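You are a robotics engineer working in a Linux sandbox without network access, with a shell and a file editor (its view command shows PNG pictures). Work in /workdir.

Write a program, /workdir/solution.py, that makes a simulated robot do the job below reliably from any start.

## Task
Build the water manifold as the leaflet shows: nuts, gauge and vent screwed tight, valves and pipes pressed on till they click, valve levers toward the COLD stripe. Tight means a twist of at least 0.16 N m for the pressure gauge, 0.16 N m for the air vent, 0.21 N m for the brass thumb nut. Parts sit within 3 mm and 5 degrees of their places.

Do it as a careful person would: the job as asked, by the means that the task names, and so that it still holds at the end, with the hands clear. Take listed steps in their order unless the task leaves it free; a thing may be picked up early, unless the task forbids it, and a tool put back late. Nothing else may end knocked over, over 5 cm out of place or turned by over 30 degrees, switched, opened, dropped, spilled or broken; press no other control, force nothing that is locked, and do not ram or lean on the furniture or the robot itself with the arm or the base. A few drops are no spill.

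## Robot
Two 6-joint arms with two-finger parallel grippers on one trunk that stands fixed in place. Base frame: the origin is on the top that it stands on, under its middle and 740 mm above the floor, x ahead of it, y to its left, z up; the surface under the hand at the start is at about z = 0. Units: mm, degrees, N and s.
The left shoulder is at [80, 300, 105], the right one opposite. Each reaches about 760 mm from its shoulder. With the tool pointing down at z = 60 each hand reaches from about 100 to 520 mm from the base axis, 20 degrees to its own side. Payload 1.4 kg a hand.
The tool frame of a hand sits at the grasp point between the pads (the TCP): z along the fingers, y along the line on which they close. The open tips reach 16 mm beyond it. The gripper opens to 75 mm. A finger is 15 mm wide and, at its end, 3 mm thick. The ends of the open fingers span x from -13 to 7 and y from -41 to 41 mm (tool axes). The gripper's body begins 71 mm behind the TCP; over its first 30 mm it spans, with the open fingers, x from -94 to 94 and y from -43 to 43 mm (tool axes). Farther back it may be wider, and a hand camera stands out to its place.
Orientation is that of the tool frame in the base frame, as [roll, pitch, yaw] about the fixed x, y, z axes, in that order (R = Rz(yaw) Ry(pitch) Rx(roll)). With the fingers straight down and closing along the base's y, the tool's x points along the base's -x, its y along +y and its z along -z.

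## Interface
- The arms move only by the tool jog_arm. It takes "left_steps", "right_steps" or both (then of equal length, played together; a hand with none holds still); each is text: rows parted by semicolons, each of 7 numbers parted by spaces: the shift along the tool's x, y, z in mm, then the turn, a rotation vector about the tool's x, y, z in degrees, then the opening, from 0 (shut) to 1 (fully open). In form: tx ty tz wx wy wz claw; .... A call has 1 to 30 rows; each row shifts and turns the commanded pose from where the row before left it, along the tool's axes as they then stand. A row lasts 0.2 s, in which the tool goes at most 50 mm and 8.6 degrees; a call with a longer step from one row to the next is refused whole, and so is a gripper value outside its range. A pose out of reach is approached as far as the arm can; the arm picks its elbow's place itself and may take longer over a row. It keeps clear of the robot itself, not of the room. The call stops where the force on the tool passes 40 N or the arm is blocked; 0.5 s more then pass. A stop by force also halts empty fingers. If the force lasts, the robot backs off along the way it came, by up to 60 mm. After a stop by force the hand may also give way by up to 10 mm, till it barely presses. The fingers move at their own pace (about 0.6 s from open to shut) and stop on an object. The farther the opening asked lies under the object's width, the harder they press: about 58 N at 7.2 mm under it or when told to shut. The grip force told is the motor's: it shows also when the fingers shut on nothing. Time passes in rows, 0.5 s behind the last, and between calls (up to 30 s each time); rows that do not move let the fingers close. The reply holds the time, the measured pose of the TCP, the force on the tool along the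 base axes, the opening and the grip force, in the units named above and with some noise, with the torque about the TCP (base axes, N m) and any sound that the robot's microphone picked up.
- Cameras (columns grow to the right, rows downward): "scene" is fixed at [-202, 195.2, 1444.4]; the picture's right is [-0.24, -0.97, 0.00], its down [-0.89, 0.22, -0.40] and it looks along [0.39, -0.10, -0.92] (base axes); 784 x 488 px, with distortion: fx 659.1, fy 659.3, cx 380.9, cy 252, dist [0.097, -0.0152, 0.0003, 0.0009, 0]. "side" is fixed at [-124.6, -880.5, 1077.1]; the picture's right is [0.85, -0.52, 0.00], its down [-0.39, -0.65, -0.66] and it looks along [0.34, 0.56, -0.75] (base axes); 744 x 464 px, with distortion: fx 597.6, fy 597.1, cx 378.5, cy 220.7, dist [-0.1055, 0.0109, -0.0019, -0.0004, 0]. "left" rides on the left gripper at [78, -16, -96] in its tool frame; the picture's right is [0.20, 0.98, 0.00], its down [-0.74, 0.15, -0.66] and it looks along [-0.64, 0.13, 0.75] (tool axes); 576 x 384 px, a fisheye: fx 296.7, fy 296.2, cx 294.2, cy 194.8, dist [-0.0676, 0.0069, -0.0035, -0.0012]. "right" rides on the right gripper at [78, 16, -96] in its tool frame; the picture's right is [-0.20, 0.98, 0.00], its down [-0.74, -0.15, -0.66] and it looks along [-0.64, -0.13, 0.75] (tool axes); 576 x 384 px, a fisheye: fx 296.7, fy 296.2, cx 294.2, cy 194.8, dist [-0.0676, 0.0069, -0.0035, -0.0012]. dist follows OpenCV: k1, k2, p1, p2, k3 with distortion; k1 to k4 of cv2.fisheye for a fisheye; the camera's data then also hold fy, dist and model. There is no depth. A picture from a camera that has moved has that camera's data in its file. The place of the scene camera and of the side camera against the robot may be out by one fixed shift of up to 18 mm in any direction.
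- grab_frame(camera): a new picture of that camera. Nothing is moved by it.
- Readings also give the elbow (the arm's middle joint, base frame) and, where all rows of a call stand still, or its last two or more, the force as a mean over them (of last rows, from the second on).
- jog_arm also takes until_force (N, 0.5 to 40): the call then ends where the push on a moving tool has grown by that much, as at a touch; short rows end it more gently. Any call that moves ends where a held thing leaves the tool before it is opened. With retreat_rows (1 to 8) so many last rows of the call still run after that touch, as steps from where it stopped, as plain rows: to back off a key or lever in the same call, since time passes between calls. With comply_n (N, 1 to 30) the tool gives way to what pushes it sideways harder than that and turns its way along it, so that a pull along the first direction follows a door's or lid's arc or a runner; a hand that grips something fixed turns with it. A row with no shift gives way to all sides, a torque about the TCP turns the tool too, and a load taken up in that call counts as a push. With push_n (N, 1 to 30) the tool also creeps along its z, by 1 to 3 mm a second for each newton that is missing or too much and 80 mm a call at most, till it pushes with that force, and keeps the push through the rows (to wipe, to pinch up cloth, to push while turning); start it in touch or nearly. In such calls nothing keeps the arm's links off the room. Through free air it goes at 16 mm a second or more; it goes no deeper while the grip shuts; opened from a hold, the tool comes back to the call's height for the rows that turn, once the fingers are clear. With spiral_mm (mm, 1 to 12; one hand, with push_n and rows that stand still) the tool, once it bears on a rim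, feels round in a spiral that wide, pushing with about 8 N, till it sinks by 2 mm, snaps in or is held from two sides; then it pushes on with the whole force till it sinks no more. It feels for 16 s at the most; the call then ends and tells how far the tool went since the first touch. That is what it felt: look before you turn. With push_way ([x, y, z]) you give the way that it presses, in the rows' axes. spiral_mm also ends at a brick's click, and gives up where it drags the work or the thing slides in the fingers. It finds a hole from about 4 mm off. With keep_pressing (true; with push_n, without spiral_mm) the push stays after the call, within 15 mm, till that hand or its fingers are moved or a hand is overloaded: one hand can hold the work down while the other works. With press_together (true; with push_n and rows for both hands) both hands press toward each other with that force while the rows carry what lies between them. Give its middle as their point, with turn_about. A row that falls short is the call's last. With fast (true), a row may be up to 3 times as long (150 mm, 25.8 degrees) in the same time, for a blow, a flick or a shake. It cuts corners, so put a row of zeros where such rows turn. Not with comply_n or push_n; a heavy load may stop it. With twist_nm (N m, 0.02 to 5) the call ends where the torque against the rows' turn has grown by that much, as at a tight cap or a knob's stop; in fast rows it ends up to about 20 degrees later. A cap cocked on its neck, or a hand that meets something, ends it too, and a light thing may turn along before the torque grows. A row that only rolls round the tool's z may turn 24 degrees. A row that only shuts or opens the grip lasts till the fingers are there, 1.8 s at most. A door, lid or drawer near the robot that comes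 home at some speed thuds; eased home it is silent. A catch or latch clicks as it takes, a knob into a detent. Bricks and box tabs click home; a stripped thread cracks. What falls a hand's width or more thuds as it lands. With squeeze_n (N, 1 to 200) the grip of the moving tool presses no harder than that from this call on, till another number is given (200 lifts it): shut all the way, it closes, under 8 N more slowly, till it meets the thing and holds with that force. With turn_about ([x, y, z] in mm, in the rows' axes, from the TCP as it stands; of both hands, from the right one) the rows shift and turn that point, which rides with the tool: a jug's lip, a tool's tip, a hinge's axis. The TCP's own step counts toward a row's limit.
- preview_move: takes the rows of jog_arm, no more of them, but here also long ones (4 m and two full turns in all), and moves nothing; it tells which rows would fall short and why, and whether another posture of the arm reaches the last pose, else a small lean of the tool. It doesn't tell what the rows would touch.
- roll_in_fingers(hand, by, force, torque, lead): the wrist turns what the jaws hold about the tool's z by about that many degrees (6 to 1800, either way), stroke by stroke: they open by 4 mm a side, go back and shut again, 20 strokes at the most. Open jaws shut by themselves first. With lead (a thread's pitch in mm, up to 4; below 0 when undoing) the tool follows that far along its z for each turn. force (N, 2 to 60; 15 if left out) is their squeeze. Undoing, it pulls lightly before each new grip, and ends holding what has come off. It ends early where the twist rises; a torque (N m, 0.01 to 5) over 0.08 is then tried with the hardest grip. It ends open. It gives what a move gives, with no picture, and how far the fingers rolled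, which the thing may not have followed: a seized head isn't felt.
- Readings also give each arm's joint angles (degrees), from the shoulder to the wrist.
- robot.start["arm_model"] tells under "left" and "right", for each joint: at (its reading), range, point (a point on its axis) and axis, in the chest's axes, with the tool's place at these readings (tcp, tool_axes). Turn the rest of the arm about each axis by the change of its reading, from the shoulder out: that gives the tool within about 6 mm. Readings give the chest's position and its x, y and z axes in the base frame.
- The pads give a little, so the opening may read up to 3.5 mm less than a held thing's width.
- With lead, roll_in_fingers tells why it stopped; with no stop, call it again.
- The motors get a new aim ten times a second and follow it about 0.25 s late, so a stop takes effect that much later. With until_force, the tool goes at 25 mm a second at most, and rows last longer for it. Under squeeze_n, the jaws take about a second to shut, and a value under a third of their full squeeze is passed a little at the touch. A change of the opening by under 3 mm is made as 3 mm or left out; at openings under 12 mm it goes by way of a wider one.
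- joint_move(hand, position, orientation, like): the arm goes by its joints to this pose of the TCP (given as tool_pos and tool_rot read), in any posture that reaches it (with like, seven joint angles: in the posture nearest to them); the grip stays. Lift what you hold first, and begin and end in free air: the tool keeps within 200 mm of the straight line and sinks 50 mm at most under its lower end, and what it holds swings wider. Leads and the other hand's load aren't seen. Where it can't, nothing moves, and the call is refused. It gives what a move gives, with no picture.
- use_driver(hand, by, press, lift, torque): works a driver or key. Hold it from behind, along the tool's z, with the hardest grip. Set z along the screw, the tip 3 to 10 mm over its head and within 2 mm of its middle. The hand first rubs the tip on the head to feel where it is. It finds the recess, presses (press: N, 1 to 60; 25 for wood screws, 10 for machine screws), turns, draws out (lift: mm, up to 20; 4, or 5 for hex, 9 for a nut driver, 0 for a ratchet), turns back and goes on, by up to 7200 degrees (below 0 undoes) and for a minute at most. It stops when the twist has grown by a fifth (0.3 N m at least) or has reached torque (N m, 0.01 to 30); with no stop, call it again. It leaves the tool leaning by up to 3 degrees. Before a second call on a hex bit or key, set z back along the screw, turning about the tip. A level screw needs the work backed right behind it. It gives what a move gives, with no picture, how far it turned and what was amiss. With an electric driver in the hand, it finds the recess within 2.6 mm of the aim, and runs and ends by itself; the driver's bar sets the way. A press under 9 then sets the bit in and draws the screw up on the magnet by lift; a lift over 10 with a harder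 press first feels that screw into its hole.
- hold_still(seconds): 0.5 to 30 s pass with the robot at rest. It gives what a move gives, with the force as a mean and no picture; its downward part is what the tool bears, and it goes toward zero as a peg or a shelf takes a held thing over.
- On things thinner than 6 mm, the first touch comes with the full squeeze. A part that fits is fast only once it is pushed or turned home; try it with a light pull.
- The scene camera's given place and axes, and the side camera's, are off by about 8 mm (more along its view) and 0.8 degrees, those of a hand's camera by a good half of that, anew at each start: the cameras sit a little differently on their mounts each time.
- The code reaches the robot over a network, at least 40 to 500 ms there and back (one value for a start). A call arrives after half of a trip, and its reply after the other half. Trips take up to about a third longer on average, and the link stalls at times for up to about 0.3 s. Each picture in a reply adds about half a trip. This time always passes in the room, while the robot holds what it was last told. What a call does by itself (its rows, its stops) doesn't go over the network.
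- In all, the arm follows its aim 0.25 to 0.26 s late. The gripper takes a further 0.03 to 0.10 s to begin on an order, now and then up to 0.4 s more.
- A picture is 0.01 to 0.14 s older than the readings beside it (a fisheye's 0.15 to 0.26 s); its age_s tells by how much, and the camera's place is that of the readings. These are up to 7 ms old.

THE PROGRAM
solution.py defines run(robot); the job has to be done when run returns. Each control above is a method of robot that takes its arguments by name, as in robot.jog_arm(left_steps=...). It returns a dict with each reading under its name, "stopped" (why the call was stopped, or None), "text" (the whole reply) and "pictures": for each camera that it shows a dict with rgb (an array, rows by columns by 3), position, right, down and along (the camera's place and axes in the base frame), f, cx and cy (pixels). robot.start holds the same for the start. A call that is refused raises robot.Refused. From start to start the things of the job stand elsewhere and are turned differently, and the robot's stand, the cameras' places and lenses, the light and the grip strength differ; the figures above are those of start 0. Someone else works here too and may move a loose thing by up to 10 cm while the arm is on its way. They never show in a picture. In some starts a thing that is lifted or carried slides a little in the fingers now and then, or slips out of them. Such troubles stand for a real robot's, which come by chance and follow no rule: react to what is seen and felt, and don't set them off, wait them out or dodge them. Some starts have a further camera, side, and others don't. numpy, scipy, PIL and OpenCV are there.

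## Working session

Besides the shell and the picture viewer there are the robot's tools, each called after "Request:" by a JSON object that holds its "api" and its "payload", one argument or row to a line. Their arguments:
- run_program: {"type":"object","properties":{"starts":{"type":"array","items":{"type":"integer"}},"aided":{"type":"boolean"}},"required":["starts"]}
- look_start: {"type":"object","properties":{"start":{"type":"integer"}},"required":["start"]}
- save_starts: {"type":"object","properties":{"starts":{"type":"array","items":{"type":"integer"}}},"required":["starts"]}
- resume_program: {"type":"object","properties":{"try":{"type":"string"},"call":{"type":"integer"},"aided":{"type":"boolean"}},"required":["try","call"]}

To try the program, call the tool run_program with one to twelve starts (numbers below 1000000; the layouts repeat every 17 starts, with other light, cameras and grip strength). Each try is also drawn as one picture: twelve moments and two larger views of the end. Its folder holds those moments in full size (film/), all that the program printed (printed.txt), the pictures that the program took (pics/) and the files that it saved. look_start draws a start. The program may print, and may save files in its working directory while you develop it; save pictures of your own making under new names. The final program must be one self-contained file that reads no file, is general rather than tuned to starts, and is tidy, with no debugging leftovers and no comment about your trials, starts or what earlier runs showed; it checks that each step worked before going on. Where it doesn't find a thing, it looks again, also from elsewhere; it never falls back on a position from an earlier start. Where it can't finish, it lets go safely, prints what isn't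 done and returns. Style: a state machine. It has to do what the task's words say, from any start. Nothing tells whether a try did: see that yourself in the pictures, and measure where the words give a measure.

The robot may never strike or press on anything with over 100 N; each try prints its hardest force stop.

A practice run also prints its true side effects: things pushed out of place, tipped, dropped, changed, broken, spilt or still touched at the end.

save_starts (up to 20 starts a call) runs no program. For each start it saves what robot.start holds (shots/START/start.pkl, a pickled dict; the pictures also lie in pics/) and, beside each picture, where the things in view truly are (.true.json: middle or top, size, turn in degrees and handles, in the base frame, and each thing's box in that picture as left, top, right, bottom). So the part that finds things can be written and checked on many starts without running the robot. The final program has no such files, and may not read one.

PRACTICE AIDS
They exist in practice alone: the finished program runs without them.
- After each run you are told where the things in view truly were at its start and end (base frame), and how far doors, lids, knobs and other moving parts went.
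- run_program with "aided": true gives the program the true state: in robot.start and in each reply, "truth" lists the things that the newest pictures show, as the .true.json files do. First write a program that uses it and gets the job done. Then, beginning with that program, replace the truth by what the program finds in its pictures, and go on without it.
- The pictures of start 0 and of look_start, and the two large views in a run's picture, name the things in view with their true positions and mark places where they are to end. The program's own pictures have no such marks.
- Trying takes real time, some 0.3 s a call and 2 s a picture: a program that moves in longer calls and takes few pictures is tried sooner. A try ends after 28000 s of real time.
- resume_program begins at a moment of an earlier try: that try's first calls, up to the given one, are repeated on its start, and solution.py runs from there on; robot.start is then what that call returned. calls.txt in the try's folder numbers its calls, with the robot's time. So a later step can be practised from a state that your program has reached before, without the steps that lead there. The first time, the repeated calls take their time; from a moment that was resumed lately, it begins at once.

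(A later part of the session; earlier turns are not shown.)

```bash
cd /workdir; cat src/10_skills.py src/12_machine.py
```

```text
# ------------------------------------------------------------------- moving, looking, gripping

SLIDES = np.array([twist([x, 0, z, 0, angle, 0])
                   for x, z, angle in grid(range(-9, 10, 3), range(-6, 16, 3), range(-24, 25, 6))])


@dataclass
class Hold:
    """A part between the fingers of a hand, with its pose in the tool's frame and how well it shows.

    Until it has been seen there, it may also sit in one of the poses maybe.
    """
    hand: Hand
    part: Part
    grasp: np.ndarray
    width: float
    score: float = 1.0
    span: float = 0.0
    maybe: tuple = ()

    @property
    def pose(self):
        return self.hand.tool @ self.grasp

    @property
    def empty(self):
        return self.hand.width < 0.5 * self.width

    def tool_for(self, pose):
        return pose @ inv(self.grasp)


class Crew:
    """Both hands at the bench. Only one is busy at a time, while the other waits high up."""

    def __init__(self, robot):
        self.robot, self.bench = robot, Bench()
        self.hands = [Hand(robot, name) for name in SIDE]
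        self.busy, self.hold, self.floor = self.hands[0], None, 130.0
        self.chance, self.plate_confirmed = np.random.default_rng(0), False

    def other(self, hand):
        return self.hands[hand is self.hands[0]]

    def terrain(self, hand, without=()):
        return Terrain(self.bench.heights(without), hand.arm, self.floor)

    def load(self, hand):
        return apply(self.hold.grasp, self.hold.part.kind.hull) if self.hold and self.hold.hand is hand else None

    def go(self, hand, q, opening=None):
        """Takes an arm to a posture by a free way, where its fingers are to have the given opening.

        An arm that has been waiting is anchored first, since any stop changes the commanded poses of both.
        """
        if q is not PARKED:
            self.park(self.other(hand))
            if hand is not self.busy:
                hand.anchor()
            self.busy = hand
        terrain, load = self.terrain(hand), self.load(hand)
        if opening is not None and (terrain.admits(hand.q[None], opening, NEAR)[0] or opening < hand.opening):
            hand.opening = opening
        width = round(hand.width) if load is not None else hand.opening
        path = find_path(terrain, hand.q, q, width, load)
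        if path is None:
            raise Setback(f"the {hand.name} arm has no free way")
        hand.follow(path, lambda postures: terrain.admits(postures, width, ROOMY, load), 80 if load is None else 42)
        if opening is not None and hand.opening != opening:
            hand.set_opening(opening)

    def park(self, hand):
        if np.abs(hand.q - PARKED).max() > 8:
            self.go(hand, PARKED)

    def go_above(self, hand, tool, opening=None):
        """Goes to just short of a pose that is to be reached with a run-up. Empty fingers open fully if they can."""
        q = hand.joints_for(tool, -1.0) - DOWNWARD * FRICTION_LEAD * RUN_UP[0]
        q = np.clip(q, LIMITS[:, 0] + 1.5, LIMITS[:, 1] - 1.5)
        if opening is not None and self.terrain(hand).admits(q[None], FULL_OPENING, NEAR)[0]:
            opening = FULL_OPENING
        self.go(hand, q, opening)

    def go_and_face(self, hands, target, distances, steepness, bearing=None):
        """Points the camera of the first of these hands that can at a target, and returns that hand."""
        heights = self.bench.heights()
        for distance, hand in itertools.product(distances, hands):
            q, steep = viewpoints(hand.arm, target, distance)
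            load, terrain = self.load(hand), Terrain(heights, hand.arm, self.floor)
            ok = terrain.admits(q, FULL_OPENING, WIDE, load) & (hand.arm.room(q) > 4) & (steep < 62)
            if ok.any():
                q, eyes = q[ok], (hand.arm.frames(q[ok])[-1] @ hand.mount)[:, :3, 3]
                sight = target + unit(eyes - target)[:, None] * np.arange(40, 160, 10)[:, None]
                cost = (8 * np.abs(steep[ok] - steepness) + 0.1 * travel_cost(q, hand.q)
                        + 400 * (heights[cells(sight[..., :2])] > sight[..., 2]).any(1)
                        + 120 * ~terrain.admits(q, FULL_OPENING, ROOMY, load))
                if bearing is not None:
                    cost += 4 * np.abs(wrap(heading(target - eyes) - heading(target - shoulder(hand.side)) - bearing))
                for posture in q[np.argsort(cost)][:12:4]:
                    if find_path(terrain, hand.q, posture, FULL_OPENING, load) is not None:
                        self.go(hand, posture, FULL_OPENING if load is None else None)
                        return hand
        return None

    def go_exploring(self):
        """Takes a camera to where it sees most of what is of interest. Returns its hand, if there is any such."""
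        chart, heights, best = self.bench.chart, self.bench.heights(), (1.2, None, None)
        interest = cv2.blur(chart.interest * (heights[::CHART_STEP, ::CHART_STEP] < 170), (4, 4))[::4, ::4]
        points, weights = CHART[::4, ::4][interest > 0.04], interest[interest > 0.04] ** 1.5
        for hand in self.hands if len(points) else ():
            q = np.vstack([self.chance.uniform([-110, -40, 30, 0, 30, -115], [110, 50, 140, 86, 150, 115], (2500, 6)),
                           viewpoints(hand.arm, points[weights.argmax()], 300)[0][::3]])
            q = q[Terrain(heights, hand.arm, self.floor).admits(q, FULL_OPENING, ROOMY)][-900:]
            if len(q):
                gains = hand.coverage(q, points) @ weights
                gains /= 1 + travel_cost(q, hand.q) / 3000 + 0.5 * (hand is not self.busy)
                best = max(best, (gains.max(), hand, q[gains.argmax()]), key=lambda option: option[0])
        _, hand, q = best
        if hand is not None:
            chart.interest *= 1 - 0.5 * np.vstack([hand.coverage(q[None], row) for row in CHART])
            self.go(hand, q, FULL_OPENING)
        return hand

    def overview(self, picture):
        """The view of the fixed camera, in which the robot is left out."""
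        view = View(picture, given_pose(picture), wood_tone([picture["rgb"]]))
        view.cover = [(STAND, np.eye(4))] + [body for hand in self.hands for body in arm_bodies(hand.side, hand.q)]
        return view

    def view_of(self, hand, picture, q, slack):
        view = hand.view_of(picture, q, slack)
        view.cover += [(STAND, np.eye(4)), *arm_bodies(-hand.side, PARKED)]
        return view

    def look(self, hand):
        """A new view from a hand's camera, in which a part that the hand holds has been found anew."""
        view = self.view_of(hand, hand.picture(), hand.q, hand.slack)
        if self.load(hand) is not None:
            self.feel(view)
            view.cover.append((self.hold.part.kind.solids, self.hold.pose))
        return view

    def feel(self, view):
        """Measures how the held part sits between the fingers, where it may have slid."""
        hold, kind, tool = self.hold, self.hold.part.kind, self.hold.hand.tool
        if hold.empty:
            raise Setback(f"the {kind.name} has slipped out")
        others = self.bench.bodies()

        def fitted(pose):
            lever = np.eye(6)
            lever[:3, 3:] = np.radians(np.cross(np.eye(3), apply(inv(pose), tool[:3, 3])).T)
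            prior = lever.T @ belief(pose, (2.0, 0.6, 2.0), (1.5, 2.0, 1.5 if kind.radius > 50 else 3.0), tool) @ lever
            return fit(view, kind.solids, pose, prior, others, (12, 7, 4, 2, 2))

        found = max((fitted(tool @ grasp) for grasp in (hold.grasp, *hold.maybe)), key=lambda each: each.score)
        if found.score < min(hold.score - 0.08, 0.55):
            poses = tool @ SLIDES @ hold.grasp
            votes = Evidence(view).weigh(kind, poses)[0][:, 0]
            slid = max((fitted(pose) for pose in poses[np.argsort(-votes)[:9:3]]), key=lambda each: each.score)
            found = slid if slid.score > found.score + 0.08 else found
        hold.grasp, hold.score, hold.maybe = inv(tool) @ found.pose, found.score, ()

    def take(self, hand, part, skew, grip, terrain):
        """From just above a part, goes down, shuts the fingers on it and lifts it."""
        kind, width = part.kind, part.kind.widths[grip]
        planned = part.askew(skew) @ kind.grips[grip]
        tool, above = shift(z=-part.sunk) @ planned, hovering(hand.arm, planned, top_of(kind, part.pose))
        hand.opening = widest_opening(terrain, planned, width)
        hand.settle(above, 2.0)
        stopped = hand.glide(tool) or hand.tool[2, 3] - tool[2, 3] > 3 and hand.glide(tool)
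        blocked = bool(stopped) or hand.tool[2, 3] - tool[2, 3] > 5
        off = untwist(inv(hand.tool) @ tool) * [1, 0, 1, 0, 1, 0]
        if not blocked:
            hand.set_opening(0)
        if blocked or not -5 < hand.width - width < 4 + 3 * skew.any():
            part.quality = 0.0
            self.withdraw(hand, widest_opening(terrain, planned, max(width, hand.width * (not blocked))), above)
            raise Setback(f"the fingers did not get hold of the {kind.name}")
        self.bench.loose.remove(part)
        self.hold = Hold(hand, part, twist(off) @ inv(kind.grips[grip]), hand.width)
        self.hold.maybe = (twist(off) @ inv(planned) @ part.pose,) if skew.any() else ()
        hand.carry(kind.weight, apply(self.hold.grasp, kind.middle))
        clear = lifted(tool, draw_of(part)) if part.hole else above
        part.hole, part.handled = None, True
        if hand.glide(clear, 12, rest=True):
            raise Setback(f"the {kind.name} does not come up")

    def drag(self, hand, part, tools):
        """Draws a part along with shut fingers that run through these poses."""
        before, after = leaned(hand.arm, shift(z=top_of(part.kind, part.pose) + 12) @ tools[[0, -1]])
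        self.go(hand, hand.joints_for(before, 0.0), 0)
        part.move(shift(*0.85 * (tools[-1] - tools[0])[:3, 3]) @ part.pose, 0.0)
        part.handled = True
        if not hand.glide(tools[0], 6):
            hand.sweep(tools, 2.0)
        hand.glide(after, rest=True)

    def withdraw(self, hand, opening, above):
        """Opens the fingers gently and lifts them clear."""
        hand.relax()
        hand.set_opening(opening)
        hand.carry(0.0, np.zeros(3))
        hand.glide(above, 10, rest=True)

    def release(self, without=()):
        """Lets go of the held part where it is."""
        hand, kind, width, pose = self.hold.hand, self.hold.part.kind, self.hold.width, self.hold.pose
        self.hold = None
        opening = widest_opening(self.terrain(hand, without), lifted(hand.tool, GRIP_SLACK), width)
        self.withdraw(hand, opening, hovering(hand.arm, hand.tool, top_of(kind, pose)))

    def let_go(self):
        """Lowers a part that is still held onto whatever is under it, and opens the fingers."""
        if self.hold is not None:
            hand, part = self.hold.hand, self.hold.part
            points = apply(self.hold.pose, part.kind.hull)
            fall = (points[:, 2] - self.bench.heights()[cells(points[:, :2])]).min()
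            with contextlib.suppress(Setback):
                hand.glide(shift(z=-max(fall, 0)) @ hand.tool, 10)
            part.move(self.hold.pose, 0.0)
            self.bench.loose.append(part)
            self.release([part])

    def set_down(self, pose, rest):
        """Takes the held part to a pose on the table, after a look that the place is free, and lets go."""
        hold, hand, part = self.hold, self.hold.hand, self.hold.part
        self.go_above(hand, leaned(hand.arm, lifted(hold.tool_for(pose), 12)))
        self.bench.absorb(self.look(hand), 260)
        if grown(self.bench.heights(), 8)[cells(apply(pose, part.kind.hull)[:, :2])].max() > 1:
            raise Setback(f"the place for the {part.kind.name} is not free")
        hand.settle(lifted(hold.tool_for(pose), 7), 4.5)
        hand.glide(lifted(hold.tool_for(pose), -1.5), 4)
        stays = np.allclose(pose, rest)
        part.move(shift(*(hold.pose - pose)[:2, 3]) @ rest, SURE if stays else 0.0)
        self.bench.loose.append(part)
        self.release([part])


# ------------------------------------------------------------------------- the state machine

MOST_SETBACKS, MOST_ROBOT_SECONDS, MOST_REAL_SECONDS = 16, 4300.0, 25000.0
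KNOWN_FLOOR, MOST_SKEW, MOST_MISSES, MOST_DRAGS = 48.0, 2.4, 3, 4
EASY_RANGE, GRIP_RANGE = 560.0, 635.0


class State(enum.Enum):
    RISE = "take the hands up"
    CHART = "chart the table with the fixed camera"
    SURVEY = "find the plate"
    CALIBRATE = "look at the plate from all round, to learn where the arms and cameras truly are"
    CHOOSE = "choose the next step of the leaflet and a part for it"
    SEARCH = "look where missing parts may lie"
    INSPECT = "look closely at the chosen part"
    DRAG = "draw the chosen part nearer, if it lies too far for a grip"
    PICK = "take the chosen part"
    CARRY = "take the held part toward its seat, or to a stop on the table for another grip"
    ENTER = "bring the held part onto its seat"
    CHECK = "see that the part is on its seat"
    FASTEN = "screw or press a placed part home"
    ALIGN = "turn a valve's lever to where it belongs"
    RELOCATE = "find the plate again"
    RECOVER = "take stock after a setback"
    FINISH = "put down what is held, take the hands away and tell what is not done"
    END = "nothing more to do"


class Job:
    """Each state is run by the method of its name, which returns the next state."""

    def __init__(self, robot):
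        self.robot, self.crew, self.began = robot, Fitter(robot), time.monotonic()
        self.bench = self.crew.bench
        self.troubles = (Setback, robot.Refused, ValueError, IndexError, cv2.error)
        self.step = self.part = self.route = self.stroke = self.groping = self.attempt = self.calibration = None
        self.overviews, self.shots, self.inspected = [], [], set()
        self.shown_plate, self.charted = None, False
        self.setbacks = self.searches = self.plans = self.picks = self.misses = self.drags = 0

    def run(self):
        state = State.RISE
        while state is not State.END:
            try:
                state = getattr(self, state.name.lower())()
            except self.troubles as trouble:
                print(f"Setback in state {state.name}: {trouble}")
                self.setbacks += 1
                state = State.RELOCATE if isinstance(trouble, Astray) else State.RECOVER
            if state is not State.END and self.exhausted():
                state = State.FINISH

    def exhausted(self):
        return (self.setbacks > MOST_SETBACKS or time.monotonic() - self.began > MOST_REAL_SECONDS
                or self.crew.busy.reply["time_s"] > MOST_ROBOT_SECONDS)

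    def nearest_hands(self, place):
        return sorted(self.crew.hands,
                      key=lambda hand: norm(place - shoulder(hand.side)) - 60 * (hand is self.crew.busy))

    def rise(self):
        crew = self.crew
        self.overviews = [crew.overview(self.robot.start["pictures"]["scene"])]
        for hand in crew.hands:
            hand.follow([hand.q, raised(hand.q, 35), PARKED], lambda postures: True)
        return State.CHART

    def chart(self):
        crew, self.charted = self.crew, True
        self.overviews.append(crew.overview(self.robot.grab_frame(camera="scene")["pictures"]["scene"]))
        for view in self.overviews:
            self.bench.chart.note(view, [], 5.0)
        self.bench.plate = self.shown_plate = spot_plate(self.overviews)
        return State.CHOOSE

    def survey(self):
        hand = self.crew.go_exploring()
        if hand is None:
            return self.search_anew()
        view = self.crew.look(hand)
        self.bench.chart.note(view, [])
        self.bench.plate = spot_plate([view])
        return State.CHOOSE

    def calibrate(self):
        crew, bench, centre = self.crew, self.bench, self.bench.plate[:3, 3]
        hand, *later = [hand for hand in self.nearest_hands(centre) if not hand.calibrated]
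        shots, good = [], 0
        for bearing in np.arange(-90, 151, 60) + 25 * self.setbacks:
            if crew.go_and_face([hand], centre, (260, 340, 450), 25, bearing):
                shots.append((hand, hand.picture(), hand.q, hand.slack))
        hand.find_mount([shot[1] for shot in shots])
        if later:
            bench.plate = spot_plate(crew.view_of(*shot) for shot in shots[::2])
            if bench.plate is None:
                raise Setback("the plate is not where it seemed to be")
            self.calibration = Calibration(crew.hands, bench.plate)
        for shot in shots:
            view = crew.view_of(*shot)
            found = fit_plate(view, PLATE.solids, self.calibration.plate)
            good += found.score > 0.66 and self.calibration.update(hand, *shot[2:], view, found)
        if good < 2 and self.setbacks < 2:
            raise Setback(f"the {hand.name} camera does not make out the plate")
        bench.plate, hand.calibrated = self.calibration.plate, True
        self.shots += shots
        if not later:
            self.chart_anew()
        return State.CHOOSE

    def chart_anew(self):
        """Goes through all pictures so far again, now that it is known from where they were taken."""
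        bench = self.bench
        bench.chart = Chart()
        for view in self.overviews:
            if self.shown_plate is not None and gap(self.shown_plate, bench.plate)[0] < 60:
                view.pose = shift(*(bench.plate - self.shown_plate)[:3, 3]) @ view.pose
            bench.chart.note(view, bench.built(), 5.0)
        for shot in self.shots:
            bench.absorb(self.crew.view_of(*shot), 520)
        self.overviews, self.shots, self.setbacks = [], [], 0

    def choose(self):
        bench, todo = self.bench, [step for step in self.bench.steps if not step.done]
        if not self.charted:
            return State.CHART
        if bench.plate is None:
            return State.SURVEY
        if not all(hand.calibrated for hand in self.crew.hands):
            return State.CALIBRATE
        if not todo:
            return State.FINISH
        step = min(todo, key=lambda step: (step.panel, not step.placed, step.failures // 3,
                                           step.kind is VENT, -norm((bench.plate @ step.seat)[:2, 3])))
        self.step, self.picks = step, self.picks * (step is self.step)
        if step.placed:
            return State.CHECK if step.fast else State.FASTEN
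        self.part = min(bench.parts(step.kind), default=None, key=lambda part: (
            part.failures // 2, not bench.on_plate(part), shoulder_range(part.centre) - 200 * part.quality))
        if self.crew.floor > KNOWN_FLOOR and any(bench.lacking(other.kind, SURE) > 0 for other in todo):
            return State.SEARCH
        self.crew.floor = KNOWN_FLOOR
        return State.SEARCH if bench.lacking(step.kind) > 0 else self.fetch()

    def fetch(self):
        part = self.part
        return State.PICK if part.quality >= SURE and part.kind.radius < 100 and not part.failures else State.INSPECT

    def search(self):
        bench, hand = self.bench, self.crew.go_exploring()
        if hand is not None:
            bench.absorb(self.crew.look(hand), 560)
            return State.CHOOSE
        self.crew.floor = KNOWN_FLOOR
        if self.part is not None and (self.part.quality > 0 or not self.part.failures):
            return self.fetch()
        self.part = next((part for part in bench.loose if part not in self.inspected and part.failures < 2
                          and (part.quality < SURE or bench.lacking(part.kind) < 0)), None)
        return self.search_anew() if self.part is None else State.INSPECT

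    def search_anew(self):
        self.searches += 1
        self.bench.chart.interest = 1.0 * in_workspace(CHART)
        return State.CHOOSE if self.searches < 7 else State.FINISH

    def inspect(self):
        crew, bench, part = self.crew, self.bench, self.part
        size = 60 * (part.kind.radius > 100 or part.hole is not None)
        hand = crew.go_and_face(self.nearest_hands(part.centre), part.centre, size + np.array([200, 250, 320, 400]),
                                15 + 12 * (part.failures % 2), 110 * part.failures if part.failures else None)
        if hand is not None and part in bench.absorb(crew.look(hand), 470):
            self.inspected.add(part)
            return State.PICK if part.kind is self.step.kind else State.CHOOSE
        if part not in bench.loose:
            return State.CHOOSE
        if part.failures % 3 == 2 and not part.hole:
            bench.lose(part)
        raise Setback(f"the {part.kind.name} is not made out")

    def drag(self):
        self.drags += 1
        self.inspected.discard(self.part)
        self.crew.drag(*self.stroke)
        return State.INSPECT

    def plan_drag(self, part):
        """The hand, the part and the tool poses for drawing a far part nearer, or None."""
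        if part.kind not in SMALL_KINDS or shoulder_range(part.centre) < EASY_RANGE or self.drags >= MOST_DRAGS:
            return None
        hand = min(self.crew.hands, key=lambda hand: norm(part.centre - shoulder(hand.side)))
        tools = drag_stroke(self.bench, hand.arm, part)
        return None if tools is None else (hand, part, tools)

    def pick(self):
        crew, bench, part, kind = self.crew, self.bench, self.part, self.part.kind
        bench.find_top(part)
        self.route = Route(bench, crew.hands, part, self.step, bold=part.failures > 2)
        self.stroke = self.plan_drag(part)
        too_far = self.stroke and shoulder_range(part.centre) > GRIP_RANGE - 30 * part.failures
        choice = None if too_far else self.route.pick(crew.busy)
        if choice is None:
            if part not in self.inspected:
                return State.INSPECT
            if self.stroke:
                return State.DRAG
            raise Setback(f"there is no way to grip the {kind.name}")
        hand, skew, symmetry, grip = choice
        aligned, planned = part.pose @ symmetry, part.askew(skew) @ symmetry @ kind.grips[grip]
        self.attempt = hand, planned
        crew.go_above(hand, hovering(hand.arm, planned, top_of(kind, part.pose)),
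                      widest_opening(self.route.terrains[hand], planned, kind.widths[grip]))
        seen = part in bench.absorb(crew.look(hand), 240)
        if part not in bench.loose:
            return State.CHOOSE
        if not seen and part not in self.inspected:
            return State.INSPECT
        part.turn_toward(aligned, kind.symmetries)
        tool = part.askew(skew) @ kind.grips[grip]
        terrain = self.route.terrain(hand)
        cramped = pose_costs(terrain, lifted(tool, np.arange(3.0)), kind.widths[grip] - np.array([0, 2, 3]), 0.0,
                             draw_of(part) - 3).min() >= NEVER
        if cramped or max(gap(tool, planned)) > (16 if self.plans % 5 < 2 else 30):
            self.inspected.add(part)
            self.plans += 1
            if self.plans % 5 == 0:
                raise Setback(f"no planned grip fits the {kind.name}")
            return State.PICK
        self.picks, self.plans = self.picks + 1, 0
        if self.picks % 8 == 0:
            raise Setback(f"the {kind.name} gets no nearer to its seat")
        self.inspected.discard(part)
        crew.take(hand, part, skew, grip, terrain)
        self.groping, self.attempt, self.misses = None, None, MOST_MISSES * skew.any()
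        return State.CARRY

    def carry(self):
        crew, hold, step = self.crew, self.crew.hold, self.step
        crew.look(hold.hand)
        unclear = hold.score < 0.3 and self.picks < 3
        stop, symmetry = self.route.put(hold.hand, hold.grasp, hold.width, self.misses < MOST_MISSES and not unclear)
        if symmetry is None:
            crew.let_go()
            raise Setback(f"there is no place to put the {step.kind.name}")
        hold.grasp = hold.grasp @ inv(symmetry)
        if stop is None:
            return State.ENTER
        self.attempt = hold.hand, hold.tool_for(stop[0])
        crew.set_down(*stop)
        self.attempt = None
        return State.PICK if hold.part.quality >= SURE and not unclear else State.INSPECT

    def enter(self):
        crew, hold, step, joint = self.crew, self.crew.hold, self.step, self.step.joint
        self.misses += 1
        if joint.way == "screw":
            crew.face_thread(step)
        before, tool = hold.grasp, hold.tool_for(self.bench.plate @ step.seat)
        self.attempt = hold.hand, tool
        crew.go_above(hold.hand, leaned(hold.hand.arm, shift(z=joint.entry + 6) @ tool))
        view = crew.look(hold.hand)
        seat, (slid, swung) = crew.sight_seat(view, step), gap(before, hold.grasp)
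        if slid > 4 or swung > 6:
            self.groping = self.attempt = None
            return State.CARRY
        if self.groping is None or slid > 1.5:
            self.groping = Groping(joint.play, seat[:3, 3] - view.eye)
        for _ in range(4):
            felt = crew.peck(joint, seat, self.groping)
            if felt is not None:
                if {"lay": crew.lay, "press": crew.press, "screw": crew.screw_on}[joint.way](step, felt):
                    step.placed, self.attempt = True, None
                    crew.release([step])
                    return State.CHECK
                crew.back_off(joint, hold.tool_for(felt))
        self.attempt = None
        raise Setback(f"the {step.kind.name} does not go onto its seat")

    def check(self):
        bench, step = self.bench, self.step
        sighting, off = self.crew.see_placed(step)
        if sighting.refuted and sighting.fit.score < 0.45:
            step.placed, step.fast, step.turned, step.fastenings, self.part = False, False, 0.0, 0, None
            bench.drop(step.kind, sighting.centre)
            raise Setback(f"the {step.kind.name} is not on its seat")
        if not step.fast:
            return State.FASTEN
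        step.skew = off[5] * (step.kind in VALVES.values())
        if abs(step.skew) > MOST_SKEW + 1.5 * (step.fastenings > 2) and step.fastenings < 7:
            return State.ALIGN
        return self.tick_off()

    def fasten(self):
        step = self.step
        step.fastenings += 1
        if step.fastenings > 3:
            return self.tick_off()
        (self.crew.screw_down if step.joint.way == "screw" else self.crew.thumb)(step)
        return State.CHECK

    def align(self):
        self.step.fastenings += 1
        self.crew.align(self.step)
        return State.CHECK

    def tick_off(self):
        bench, step = self.bench, self.step
        step.done, self.crew.plate_confirmed, self.part = True, False, None
        self.setbacks = self.searches = self.picks = self.drags = 0
        for hand in self.crew.hands:
            hand.arm.wariness = 0.0
        if all(other.placed for other in bench.steps if other.kind is step.kind):
            for surplus in bench.parts(step.kind):
                bench.lose(surplus)
        return State.CHOOSE

    def relocate(self):
        crew, bench, centre = self.crew, self.bench, self.bench.plate[:3, 3]
        hands = [crew.hold.hand] if crew.hold else self.nearest_hands(centre)
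        hand = crew.go_and_face(hands, centre, (360, 430, 500), 25, 70 * (self.setbacks - 1))
        if hand is None:
            raise Setback("no camera gets a view of the plate")
        view = crew.look(hand)
        found = max((fit_plate(view, bench.assembly(), T) for T in (bench.plate, spot_plate([view])) if T is not None),
                    key=lambda each: each.score)
        if found.score < 0.42:
            raise Astray("the plate is not made out")
        bench.plate, crew.plate_confirmed = levelled(found.pose), True
        return State.RECOVER

    def recover(self):
        crew, bench, hold = self.crew, self.bench, self.crew.hold
        for failed in (self.step, self.part):
            if failed is not None:
                failed.failures += 1
        bench.mishaps += [self.attempt] * (self.attempt is not None)
        self.attempt = None
        if hold is not None:
            hold.hand.play([hold.hand.aim], rest=True)
            if not hold.empty:
                self.route = Route(bench, crew.hands, hold.part, self.step)
                return State.CARRY
            bench.drop(hold.part.kind, hold.pose[:3, 3])
            crew.hold = None
            hold.hand.carry(0.0, np.zeros(3))
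        if crew.busy.opening == 0:
            crew.busy.relax()
            crew.busy.set_opening(opening_for(crew.busy.width, 15))
        return State.CHOOSE

    def finish(self):
        crew = self.crew
        for action in (self.put_away, crew.let_go, *(functools.partial(crew.park, hand) for hand in crew.hands)):
            try:
                action()
            except self.troubles as trouble:
                print(f"Setback while clearing up: {trouble}")
        undone = [step for step in self.bench.steps if step.flaw]
        for step in undone:
            print(f"Not done: the {step.kind.name} of panel {step.panel} is not {step.flaw}.")
        if not undone:
            print("The manifold is built.")
        return State.END

    def put_away(self):
        hold = self.crew.hold
        if hold is not None and not hold.empty:
            stop, symmetry = self.route.put(hold.hand, hold.grasp, hold.width, seat_allowed=False)
            if stop is not None:
                hold.grasp = hold.grasp @ inv(symmetry)
                self.crew.set_down(*stop)


def run(robot):
    Job(robot).run()
```

```bash
cd /workdir; cat src/05_terrain.py src/04_parts.py
```

```text
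# ------------------------------------------------------------------- obstacles and free paths

CELL = 2.5
CORNER = np.array([-250.0, -1100.0])
MAP_SHAPE = (440, 840)
TALL = 2000.0
TIGHT, NEAR, WIDE, ROOMY = range(4)
MARGINS = (2.5, 7.5, 15.0, 45.0)
HEADROOM = (1.5, 1.5, 10.0, 35.0)
PARKED = np.array([0.0, -35.0, 95.0, -15.0, 90.0, 0.0])
BODY_POINTS = np.vstack([
    grid((-96, -74), (-42, -21, 0, 21, 42), (-51,)), grid((-50, -27, -4), (-42, -21, 0, 21, 42), (-62,)),
    grid((-96, -4), (-42, 0, 42), (-80, -102)), ring(32, -125, 8, (-44, 0)), ring(32, -160, 8, (-44, 0)),
    grid((15, 35, 55), (-12, 12), (-94,)), grid((72, 94), (-30, -10, 10, 30), (-91, -122))])
BODY_BERTHS, FINGER_BERTH = np.interp(BODY_POINTS[:, 0], (-70, -4, 15), (72, 65, 48)), 44.0


def cells(xy):
    """Row and column of places in the maps."""
    index = ((xy - CORNER) / CELL + 0.5).astype(np.int32)
    return (np.clip(index[..., 0], 0, MAP_SHAPE[0] - 1), np.clip(index[..., 1], 0, MAP_SHAPE[1] - 1))


def map_places():
    return np.moveaxis(np.indices(MAP_SHAPE), 0, -1) * CELL + CORNER


def grown(heights, by):
    square, cross = np.ones((3, 3), np.uint8), cv2.getStructuringElement(cv2.MORPH_CROSS, (3, 3))
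    for k in range(round(by / CELL)):
        heights = cv2.dilate(heights, square if k % 2 else cross)
    return heights


def height_map(bodies):
    pieces = [apply(T, piece) for solids, T in bodies for solid in solids for piece in solid.pieces]
    heights = np.zeros(MAP_SHAPE, np.float32)
    for P in sorted(pieces, key=lambda P: P[:, 2].max()):
        corners = ((P[:, 1::-1] - CORNER[::-1]) / CELL).round().astype(np.int32)
        cv2.fillConvexPoly(heights, cv2.convexHull(corners), max(float(P[:, 2].max()), 0.0))
    return heights


@functools.cache
def finger_points(opening):
    """Points all over both fingers, close enough together that no part fits between them."""
    points = []
    for s in (-1, 1):
        corners = finger_corners(opening, s)
        for a, b, count in zip(corners, corners[1:], (1, 2, 1, 2, 2)):
            for section in np.linspace(a, b, count, endpoint=False):
                front, edge, back, _ = section
                steps = int(norm(edge - back) / 13) + 2
                points += [front, *np.linspace(edge, back, steps)]
        points += list(np.linspace(*corners[-1, 1:3], 5))
    return np.array(points)


class Terrain:
    """How high everything stands that one arm has to keep clear of.

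    Long ways are to stay above the floor, for what has not been seen or has been moved since.
    """

    def __init__(self, heights, arm, floor):
        self.arm, self.maps = arm, []
        heights = heights.copy()
        self.add_column(heights, shoulder(-arm.side), 76)
        self.add_column(heights, MAST, 58)
        self.links = grown(heights, MARGINS[ROOMY])
        self.add_column(self.links, MAST, 66 + MARGINS[ROOMY])
        self.add_column(heights, shoulder(arm.side), 55, 110.0)
        for before, now in itertools.pairwise((0,) + MARGINS[:ROOMY]):
            heights = grown(heights, now - before)
            self.maps.append(heights)
        self.maps[WIDE:] = np.maximum(heights, floor), np.maximum(self.links, floor)

    @staticmethod
    def add_column(heights, place, radius, top=TALL):
        row, column = cells(np.asarray(place, float)[:2])
        cv2.circle(heights, (int(column), int(row)), round(radius / CELL), top, -1)

    def clear(self, points, level):
        floor = self.maps[level][cells(points[..., :2])] + HEADROOM[level]
        return (points[..., 2] >= floor).all(-1)

    def admits(self, q, opening, level, load=None):
        """Which of many postures leave room for the arm, its fingers and the points it carries."""
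        ok = self.arm.room(q) > 1.0
        frames = self.arm.frames(q[ok])
        elbow, wrist, roll, tool = frames[2], frames[3], frames[5], frames[6] @ self.arm.tip
        links = np.concatenate([apply(elbow, [(0, 0, 0), (-60, 0, 80), (-60, 0, 160)]),
                                apply(wrist, [(0, 0, 0)]), apply(roll, [(0, 0, 0)])], -2)
        body = apply(tool, BODY_POINTS)
        body[..., 2] -= np.minimum(0.06 * body[..., 2], 4)
        free = self.clear(links, ROOMY) & self.clear(body, max(level, NEAR))
        points = finger_points(opening) if load is None else np.vstack([finger_points(opening), load])
        free[free] = self.clear(apply(tool[free], points), level)
        folded = free & (norm(tool[:, :3, 3] - shoulder(self.arm.side)) < 420)
        near = apply(inv(frames[1][folded]) @ tool[folded], np.vstack([BODY_POINTS, points]))
        near[..., 2] -= near[..., 2].clip(0, UPPER_ARM)
        berths = np.r_[BODY_BERTHS, np.full(len(points), FINGER_BERTH)] + self.arm.wariness
        free[folded] = (norm(near) > berths).all(-1)
        ok[ok] = free
        return ok


def raised(q, by, drawn_in=0.0):
    """The posture with the shoulder leaned back, which lifts the hand."""
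    lifted = q + np.array([0, -by - drawn_in, drawn_in, 0, 0, 0])
    return np.clip(lifted, LIMITS[:, 0] + 3, LIMITS[:, 1] - 3) if by or drawn_in else q


JOINT_SWEEP = np.array([8.0, 8.0, 7.0, 4.5, 3.5, 3.0])


def travel_cost(a, b):
    return norm((a - b) * JOINT_SWEEP)


def close_set(waypoints):
    return np.vstack([np.linspace(a, b, int(travel_cost(a, b) / 6) + 3)
                      for a, b in itertools.pairwise(waypoints)])


def ways_up(arm, q):
    """Postures above a given one: straight up where the arm can, else leaning out or drawn back."""
    side, tool = arm.side, forward(arm.side, q)
    across = np.cross(UP, unit((tool[:3, 3] - shoulder(side)) * [1, 1, 0]))
    found = [q]
    for height in (25, 50, 85, 130, 190):
        options = inverse(side, np.array([shift(z=height) @ turned_about(tool[:3, 3], -lean * across) @ tool
                                          for lean in (0, 5, 10, 18, 30)]))
        found += list(options[arm.room(options) > 2][:1])
    return found + [raised(q, *lift) for lift in ((8, 0), (18, 0), (32, 0), (48, 0), (12, 20), (25, 35))]


def find_path(terrain, start, goal, opening, load=None, may_escape=True):
    """Joint waypoints from start to goal, or None. Margins narrow only close to both ends."""
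    for zones in (((70, 1e9, WIDE), (35, 70, NEAR), (12, 35, TIGHT)),
                  ((170, 1e9, WIDE), (80, 170, NEAR), (25, 80, TIGHT))):
        path = search_path(terrain, start, goal, opening, load, zones)
        if path is not None:
            return path
    above = ways_up(terrain.arm, start)[2]
    if may_escape and not terrain.admits(start[None], opening, WIDE, load)[0]:
        path = find_path(terrain, above, goal, opening, load, False)
    return path and [start, *path]


def search_path(terrain, start, goal, opening, load, zones):
    known = {}

    def free(a, b):
        key = (a.tobytes(), b.tobytes())
        if key not in known:
            q = np.linspace(a, b, int(travel_cost(a, b) / 12) + 2)
            away = np.minimum(travel_cost(q, start), travel_cost(q, goal))
            known[key] = all(terrain.admits(q[(away > low) & (away <= high)], opening, level, load).all()
                             for low, high, level in zones)
        return known[key]

    def cost(path):
        return sum(travel_cost(a, b) for a, b in itertools.pairwise(path))

    exits = [q for q in ways_up(terrain.arm, start) if free(start, q)]
    entries = [q for q in ways_up(terrain.arm, goal) if free(q, goal)]
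    for path in sorted(([start, a, b, goal] for a in exits for b in entries), key=cost):
        if free(path[1], path[2]):
            return path
    chance = np.random.default_rng(len(known))
    stops = np.clip(raised((start + goal) / 2, 25) + chance.normal(0, 1, (400, 6)) * [30, 25, 30, 30, 30, 60],
                    LIMITS[:, 0] + 3, LIMITS[:, 1] - 3)
    stops = stops[terrain.admits(stops, opening, WIDE, load)]
    for stop in sorted(stops, key=lambda q: cost([start, q, goal]))[:60]:
        before = next((a for a in exits if free(a, stop)), None)
        after = None if before is None else next((b for b in entries if free(stop, b)), None)
        if after is not None:
            return [start, before, stop, after, goal]
    return None


# ------------------------------------------------------------------------------------- parts

ALONG_X, ALONG_Y = turn("y", 90), turn("x", -90)
SADDLE_X, BAR_Y, SADDLE_FLOOR, STUD_TOP = 128.0, 37.5, 16.0, 67.0
STUB_XS, NIPPLE_X = (-84.0, -28.0, 28.0), 84.0
FINGER_SECTIONS = ((16, 5.0, 5.8, -4.0, 0.0, 2.8), (12.5, 8.5, 5.6, -9.6, 0.2, 3.8),
                   (-8.4, 10.3, 5.4, -27.7, 0.8, 7.5), (-21.2, 6.0, 5.6, -39.7, 1.8, 12.3),
                   (-48, 6.1, 5.5, -63.9, 3.5, 23.8), (-62, 8.0, 7.5, -70.0, 3.5, 45.0))


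def finger_corners(opening, s):
    """The four corners of each section of one finger, in the tool's frame."""
    return np.array([[(front, s * (opening / 2 + inner), z), (edge, s * (opening / 2 + outer), z),
                      (back, s * (opening / 2 + inner + 2), z), (back, s * (opening / 2 + inner), z)]
                     for z, front, edge, back, inner, outer in FINGER_SECTIONS])


@functools.cache
def gripper_solids(opening):
    solids = [box((-94, 2), (-48, 48), (-100, -60), BLACK, traced=False)]
    for s in (-1, 1):
        solids += [Solid(np.vstack(pair), BLACK, traced=k < 4)
                   for k, pair in enumerate(itertools.pairwise(finger_corners(opening, s)))]
    return solids


ARM_SOLIDS = [[box(*spans, BLACK, traced=False)] for spans in (
    ((-45, 65), (-45, 45), (-100, 45)), ((-45, 45), (-48, 48), (-45, 305)), ((-100, 40), (-45, 45), (-40, 285)),
    ((-45, 45), (-50, 50), (-40, 110)), ((-100, 5), (-50, 50), (-190, -50)), ((0, 100), (-40, 40), (-125, -85)))]
STAND = [drum(125, (0, 40), BLACK, shift(-5), 12, traced=False),
         *(box((5, 105), (s * 195, s * 405), (0, 8), BLACK, traced=False) for s in (-1, 1)),
         *(drum(110, (0, 150), BLACK, shift(60, s * 300), 12, traced=False) for s in (-1, 1))]


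def arm_bodies(side, q):
    """Rough boxes round the links of an arm, to know what it hides in a picture."""
    frames = link_frames(side, q)
    return list(zip([*ARM_SOLIDS, gripper_solids(75)], frames[:4] + 3 * frames[6:]))


def either_way(*tilts):
    return sorted({s * tilt for s in (-1, 1) for tilt in tilts})


def grips(point, spins, tilts, width, depth=6.0, cost=0.0, frame=np.eye(4)):
    """Grips round a point of a part, from above its z axis or tilted about the closing line.

    The point lies between the pads by the given depth beyond the TCP; with no depth, the lowest
    corner of the fingertips is level with it.
    """
    spin, tilt = grid(spins, tilts).T
    poses = shift(*point) @ frame @ turn("z", spin) @ turn("y", 180 - tilt) @ shift(1.0, 0.0, -(depth or 12))
    if depth is None:
        poses[:, 2, 3] += point[2] - apply(poses, finger_corners(width, 1).reshape(-1, 3))[..., 2].min(1)
    return [(T, width, cost) for T in poses]


class Kind:
    """A sort of part: its shape, the ways it can lie and be gripped, and the turns that don't matter.

    A rest is its pose when it lies at the table's origin, and a lean one in which it is propped up.
    Marks are the places of its colours by which it is first noticed. A stop is a pose in which it
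    may be let go on the table, with the rest that it then comes to. After a half turn about its flip
    axis a part looks much the same, but need not fit that way, so it is kept the way round that it came.
    """

    def __init__(self, name, solids, rests, marks, holds=(), spins=1, flip=None, yaw_step=15, leans=(),
                 stops=None, weight=0.9):
        self.name, self.solids, self.marks, self.weight = name, solids, marks, weight
        self.rests, self.plain_rests = [*rests, *leans], len(rests)
        self.stops = stops or [(rest, rest) for rest in rests[:2]]
        self.round, self.yaw_step = spins > 2, yaw_step
        corners = np.vstack([solid.points for solid in solids])
        self.middle = (corners.min(0) + corners.max(0)) / 2
        self.top, self.radius = corners[:, 2].max(), norm(corners - self.middle).max()
        self.symmetries = turn("z", np.arange(spins) * 360 / spins)
        self.over = shift(*self.middle * UP) @ turn(flip, 180) @ shift(*-self.middle * UP) if flip else None
        self.likenesses = np.concatenate([self.symmetries, self.symmetries @ self.over]) if flip else self.symmetries
        self.grips, self.widths, self.grip_costs = (np.array([hold[k] for hold in holds]) for k in range(3))
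        self.skin = Skin(solids, np.clip(self.radius / 11, 2.2, 5.0))
        self.hull = thinned(np.vstack([corners, self.skin.points]), 9.0)

    def resting(self, T):
        """The plain rest on the table that is nearest to a pose, and whether it is close to it."""
        spun = T @ turn("z", heading(T[2, :2]) + 180) if self.round and abs(T[2, 2]) < 0.97 else T
        poses, rests = spun @ self.likenesses, np.array(self.rests[:self.plain_rests])
        leans = angle_between(poses[:, None, 2, :3], rests[:, 2, :3])
        i, j = np.unravel_index(leans.argmin(), leans.shape)
        middle = apply(T, self.middle)
        level = turned_about(middle, swing(poses[i, :3, :3] @ rests[j, 2, :3], UP)) @ T
        drop = middle[2] - apply(rests[j], self.middle)[2]
        return shift(z=-drop) @ level, leans[i, j] < 7 and abs(drop) < 3.5


def end_to_end(length, cost):
    """Grips on both ends of a round part that lies on its side."""
    return grips((0, 0, length / 2), (90, 270), (0,), length, 10, cost, turn("y", -90))


def lying(height, middle, roll=0.0):
    """The rest of a part whose z axis lies level, along the table's x."""
    return shift(z=height) @ turn("x", roll) @ ALONG_X @ shift(z=-middle)


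def on_table(solids, T):
    """The pose raised or lowered until the solids just touch the table."""
    return shift(z=-min(apply(T, solid.points)[:, 2].min() for solid in solids)) @ T


def plate_kind():
    """The plate's x runs toward the inlets and its y toward the HOT stripe."""
    solids = [box((-169.5, 169.5), (-77.8, 77.8), (5, 6), GREY),
              box((-95, 95), (59.1, 75), (6, 6.3), RED),
              box((-95, 95), (-75, -59.1), (6, 6.3), BLUE)]
    for x in (-SADDLE_X, SADDLE_X):
        def prism(section):
            return Solid([(x + dx, y, z) for dx in (-10.9, 10.9) for y, z in section], BLACK)

        block = (23.6, SADDLE_FLOOR), (23.6, 36), (19.6, 40)
        post = (51.4, SADDLE_FLOOR), (51.4, 36), (55.5, 40), (61.8, 40), (61.8, SADDLE_FLOOR)
        solids += [box((x - 10.9, x + 10.9), (-61.8, 61.8), (6, SADDLE_FLOOR), BLACK),
                   prism([(s * y, z) for s in (-1, 1) for y, z in block]),
                   drum(8, (40, STUD_TOP), GREY, shift(x))]
        for s in (-1, 1):
            solids.append(prism([(s * y, z) for y, z in post]))
            solids += [box((x + k * 12, x + k * 15.8), (s * 56.3, s * 61.8), (30, 49.7), BLACK)
                       for k in (-1, 1)]
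    marks = [(colour, (x, y, 6)) for colour, y in ((RED, 67), (BLUE, -67)) for x in (-50, -25, 0, 25, 50)]
    return Kind("plate", solids, [np.eye(4)], marks, yaw_step=4)


def bar_kind(colour):
    axis = shift(z=15.2) @ ALONG_X
    solids = [box((-145.3, 145.3), (-12.4, 12.4), (2.6, 27.3), WOOD, traced=False),
              box((-145.3, 145.3), (-12.4, 12.4), (27.3, 27.8), GREY),
              drum(24.3, (-153.9, -145.3), BRASS, axis, 6), drum(24.3, (145.3, 151.2), BRASS, axis, 6),
              drum(18.2, (151.2, 172.3), COPPER, axis), drum(11.6, (34.6, 43), BRASS, shift(NIPPLE_X))]
    solids += [box((s * 104.1, s * 115.8), (-14.9, 14.9), (0, 30.3), colour) for s in (-1, 1)]
    solids += [drum(22.6, (27.8, 34.6), BRASS, shift(x), 6, 30) for x in (*STUB_XS, NIPPLE_X)]
    for x in STUB_XS:
        solids += [drum(15.7, (34.6, 52.6), COPPER, shift(x)), drum((15.7, 13), (52.6, 54), COPPER, shift(x)),
                   drum(8.4, (54, 54.2), BLACK, shift(x))]
    holds = [hold for x, cost in ((4, 0), (-22, 3), (30, 3), (-50, 10), (56, 10))
             for hold in grips((x, 0, 14), (0, 180), range(-30, 31, 10), 25, cost=cost)]
    holds += [hold for s in (-1, 1) for hold in grips((0, 3 * s, 15.2), (0, 180), (-20, 0, 20), 25, 12, 6,
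                                                     turn("x", -90 * s))]
    rests = [on_table(solids, turn("x", roll)) for roll in (0, -90, 90)]
    stops = [(on_table(solids, turn("x", roll)), rests[0]) for roll in (0, -32, 32)]
    return Kind(f"{NAMES[colour]} bar", solids, rests, [(colour, (x, 0, 25)) for x in (-110, 110)],
                holds, 1, "z", 3, stops=stops, weight=5.3)


def clamp_kind():
    solids = [box((-10.95, 10.95), (-60.8, 60.8), (0, 11.7), BLACK)]
    places = ((0, 0), (-14, 4), (14, 4), (-30, 16), (30, 16))
    holds = [hold for y, cost in places for hold in grips((0, y, 2.5), (90,), range(-40, 41, 10), 22, None, cost)]
    holds += [hold for y, cost in places
              for hold in grips((-1, y, 5.85), (90, 270), (-30, -15, 0, 15, 30), 12, 16, cost, turn("y", -90))]
    rests = [np.eye(4), shift(z=11) @ ALONG_X @ shift(z=-6)]
    leans = [on_table(solids, turn("x", lean)) for lean in (-30, -14, 14, 30)]
    stops = [(rests[0], rests[0]), (on_table(solids, turn("y", 47)), shift(-4))]
    return Kind("clamp", solids, rests, [(BLACK, (0, 0, 6))], holds, 2, "y", 6, leans, stops)


def nut_kind():
    solids = [drum(27.2, (0.1, 13.9), BRASS), drum(7.5, (-0.1, 14.1), BLACK, traced=False)]
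    holds = grips((0, 0, 3.5), (0,), either_way(0, 5, 10, 20, 30, 40), 28, None)
    holds += grips((0, 0, 7), (0,), either_way(55, 60), 28, 10, 4) + end_to_end(14, 6)
    return Kind("nut", solids, [np.eye(4), lying(14, 7)], [(BRASS, (0, 0, 7))], holds, 24, "y",
                stops=[(np.eye(4), np.eye(4))])


def gauge_kind():
    solids = [drum(21.5, (0, 14.6), BRASS), drum(39.2, (14.6, 34.6), BLACK, traced=0.3),
              drum(36.3, (34.6, 34.8), GREY)]
    holds = grips((0, 0, 26), (0,), range(-60, 61, 5), 40, 8)
    holds += grips((0, 0, 24), (0,), either_way(75, 90), 40, 8, 2)
    holds += grips((0, 0, 21), (0,), either_way(120, 130, 140, 150), 40, 9, 2)
    holds += end_to_end(35, 6)
    rests = [np.eye(4), lying(20, 24), shift(z=35) @ turn("y", 180)]
    return Kind("gauge", solids, rests, [(GREY, (0, 0, 35)), (BRASS, (0, 0, 7)), (BLACK, (0, 0, 24))], holds, 24,
                leans=[on_table(solids, turn("y", 58))])


def vent_kind():
    solids = [drum(20.8, (0, 15.2), BRASS), drum(29.4, (15.2, 43.6), BRASS),
              drum((29.4, 26.8), (43.6, 44.8), BRASS), drum(10.2, (44.8, 54.4), RED)]
    holds = grips((0, 0, 36), (0,), range(-60, 61, 5), 30, 7)
    holds += grips((0, 0, 30), (0,), either_way(75, 90, 105, 120, 135), 30)
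    holds += [hold for z in (21, 30, 39) for hold in grips((0, 0, z), (0,), either_way(75, 90, 105), 30, 11, 8)]
    holds += end_to_end(54, 6)
    leans = [shift(z=19) @ turn("y", lean) @ shift(z=-28) for lean in (70, 105)]
    return Kind("vent", solids, [np.eye(4), lying(15, 28)], [(BRASS, (0, 0, 26))], holds, 24, leans=leans)


def valve_kind(colour):
    """A valve's lever lies toward its -y, where the camera is to see it. It comes lying with its x up."""
    solids = [drum(24.4, (0.7, 55.3), BRASS), drum(25.2, (2.4, 7.2), colour), drum(25.2, (48.8, 53.6), colour),
              drum(15, (0.6, 55.4), WOOD, traced=False), drum(9.7, (-19, -12), BRASS, shift(z=28) @ ALONG_Y, 12),
              Solid([(s * x, y, 28 + k * z) for s in (-1, 1) for k in (-1, 1) for y in (-24.2, -18.9)
                     for x, z in ((6, 13), (3.3, 15.7))], colour)]
    holds = [hold for spin, cost in ((90, 0), (70, 1), (110, 1))
             for hold in grips((0, 0, 44), (spin,), range(-30, 31, 10), 25, 4, cost)]
    holds += grips((0, -6.2, 36), (0, 180), range(-30, 31, 10), 37.5, cost=2)
    for roll in (-15, 15):
        for z, tilts in ((36, (*range(30, 61, 5), 75, 90)), (20, (105, 120, 135, 150))):
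            holds += grips((0, 0, z), (0, 180), either_way(*tilts), 38.5, 8.5, 2, turn("z", roll) @ shift(y=-6.6))
        for tilts, depth, cost in (((0, 15, 28, 36, 44), 12, 4), ((42, 47, 51), 17, 12)):
            holds += grips((0, 0, 28), (90, 270), either_way(*tilts), 56, depth, cost,
                           turn("z", roll) @ turn("y", 6 * roll))
    over = turned_about((0, 0, 28), (0, 180, 0))
    rests = [np.eye(4), lying(12.5, 28, 15) @ over]
    return Kind(f"{NAMES[colour]} valve", solids, rests, [(BRASS, (0, 0, 28))], holds, 1, "y",
                stops=[(rest, rest) for rest in (*rests, over)])


@functools.cache
def rack_kind(holes):
    """The rack with pipes in these holes."""
    pipes = [drum(15.7, (38, 87), colour, shift(x, y)) for colour, x, y in holes]
    return Kind("rack", RACK_WOOD + pipes, [np.eye(4)], [(colour, (x, y, 65)) for colour, x, y in holes[:3]],
                yaw_step=5)


def pipe_kind(colour):
    holds = [hold for z in (48, 62) for hold in grips((0, 0, z), (0,), range(-60, 61, 10), 16, 4)]
    holds += grips((0, 0, 48), (0,), either_way(50, 60, 75, 90), 16, 9, 2)
    return Kind(f"{NAMES[colour]} pipe", [drum(15.7, (0.1, 79.9), colour)], [np.eye(4), lying(8, 40)],
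                [(colour, (0, 0, 40))], holds, 24, "y", 10, weight=0.1)


NAMES = {RED: "red", BLUE: "blue"}
RACK_HOLES = tuple((colour, x, y) for colour, y in ((RED, 24), (BLUE, -24)) for x in (-55, 0, 55))
RACK_WOOD = [box((-82, 155), (-48, 76), (0, 8), WOOD, traced=False),
             box((-81, 81), (-45, 45), (8, 38), WOOD, traced=False),
             *(drum(12, (8, 22), WOOD, shift(125, y), 8, traced=False) for y in (-16, 44))]
PLATE, CLAMP, NUT, GAUGE, VENT = plate_kind(), clamp_kind(), nut_kind(), gauge_kind(), vent_kind()
BARS, VALVES, PIPES = ({colour: make(colour) for colour in NAMES} for make in (bar_kind, valve_kind, pipe_kind))
SMALL_KINDS = [CLAMP, NUT, GAUGE, VENT, *VALVES.values()]
```

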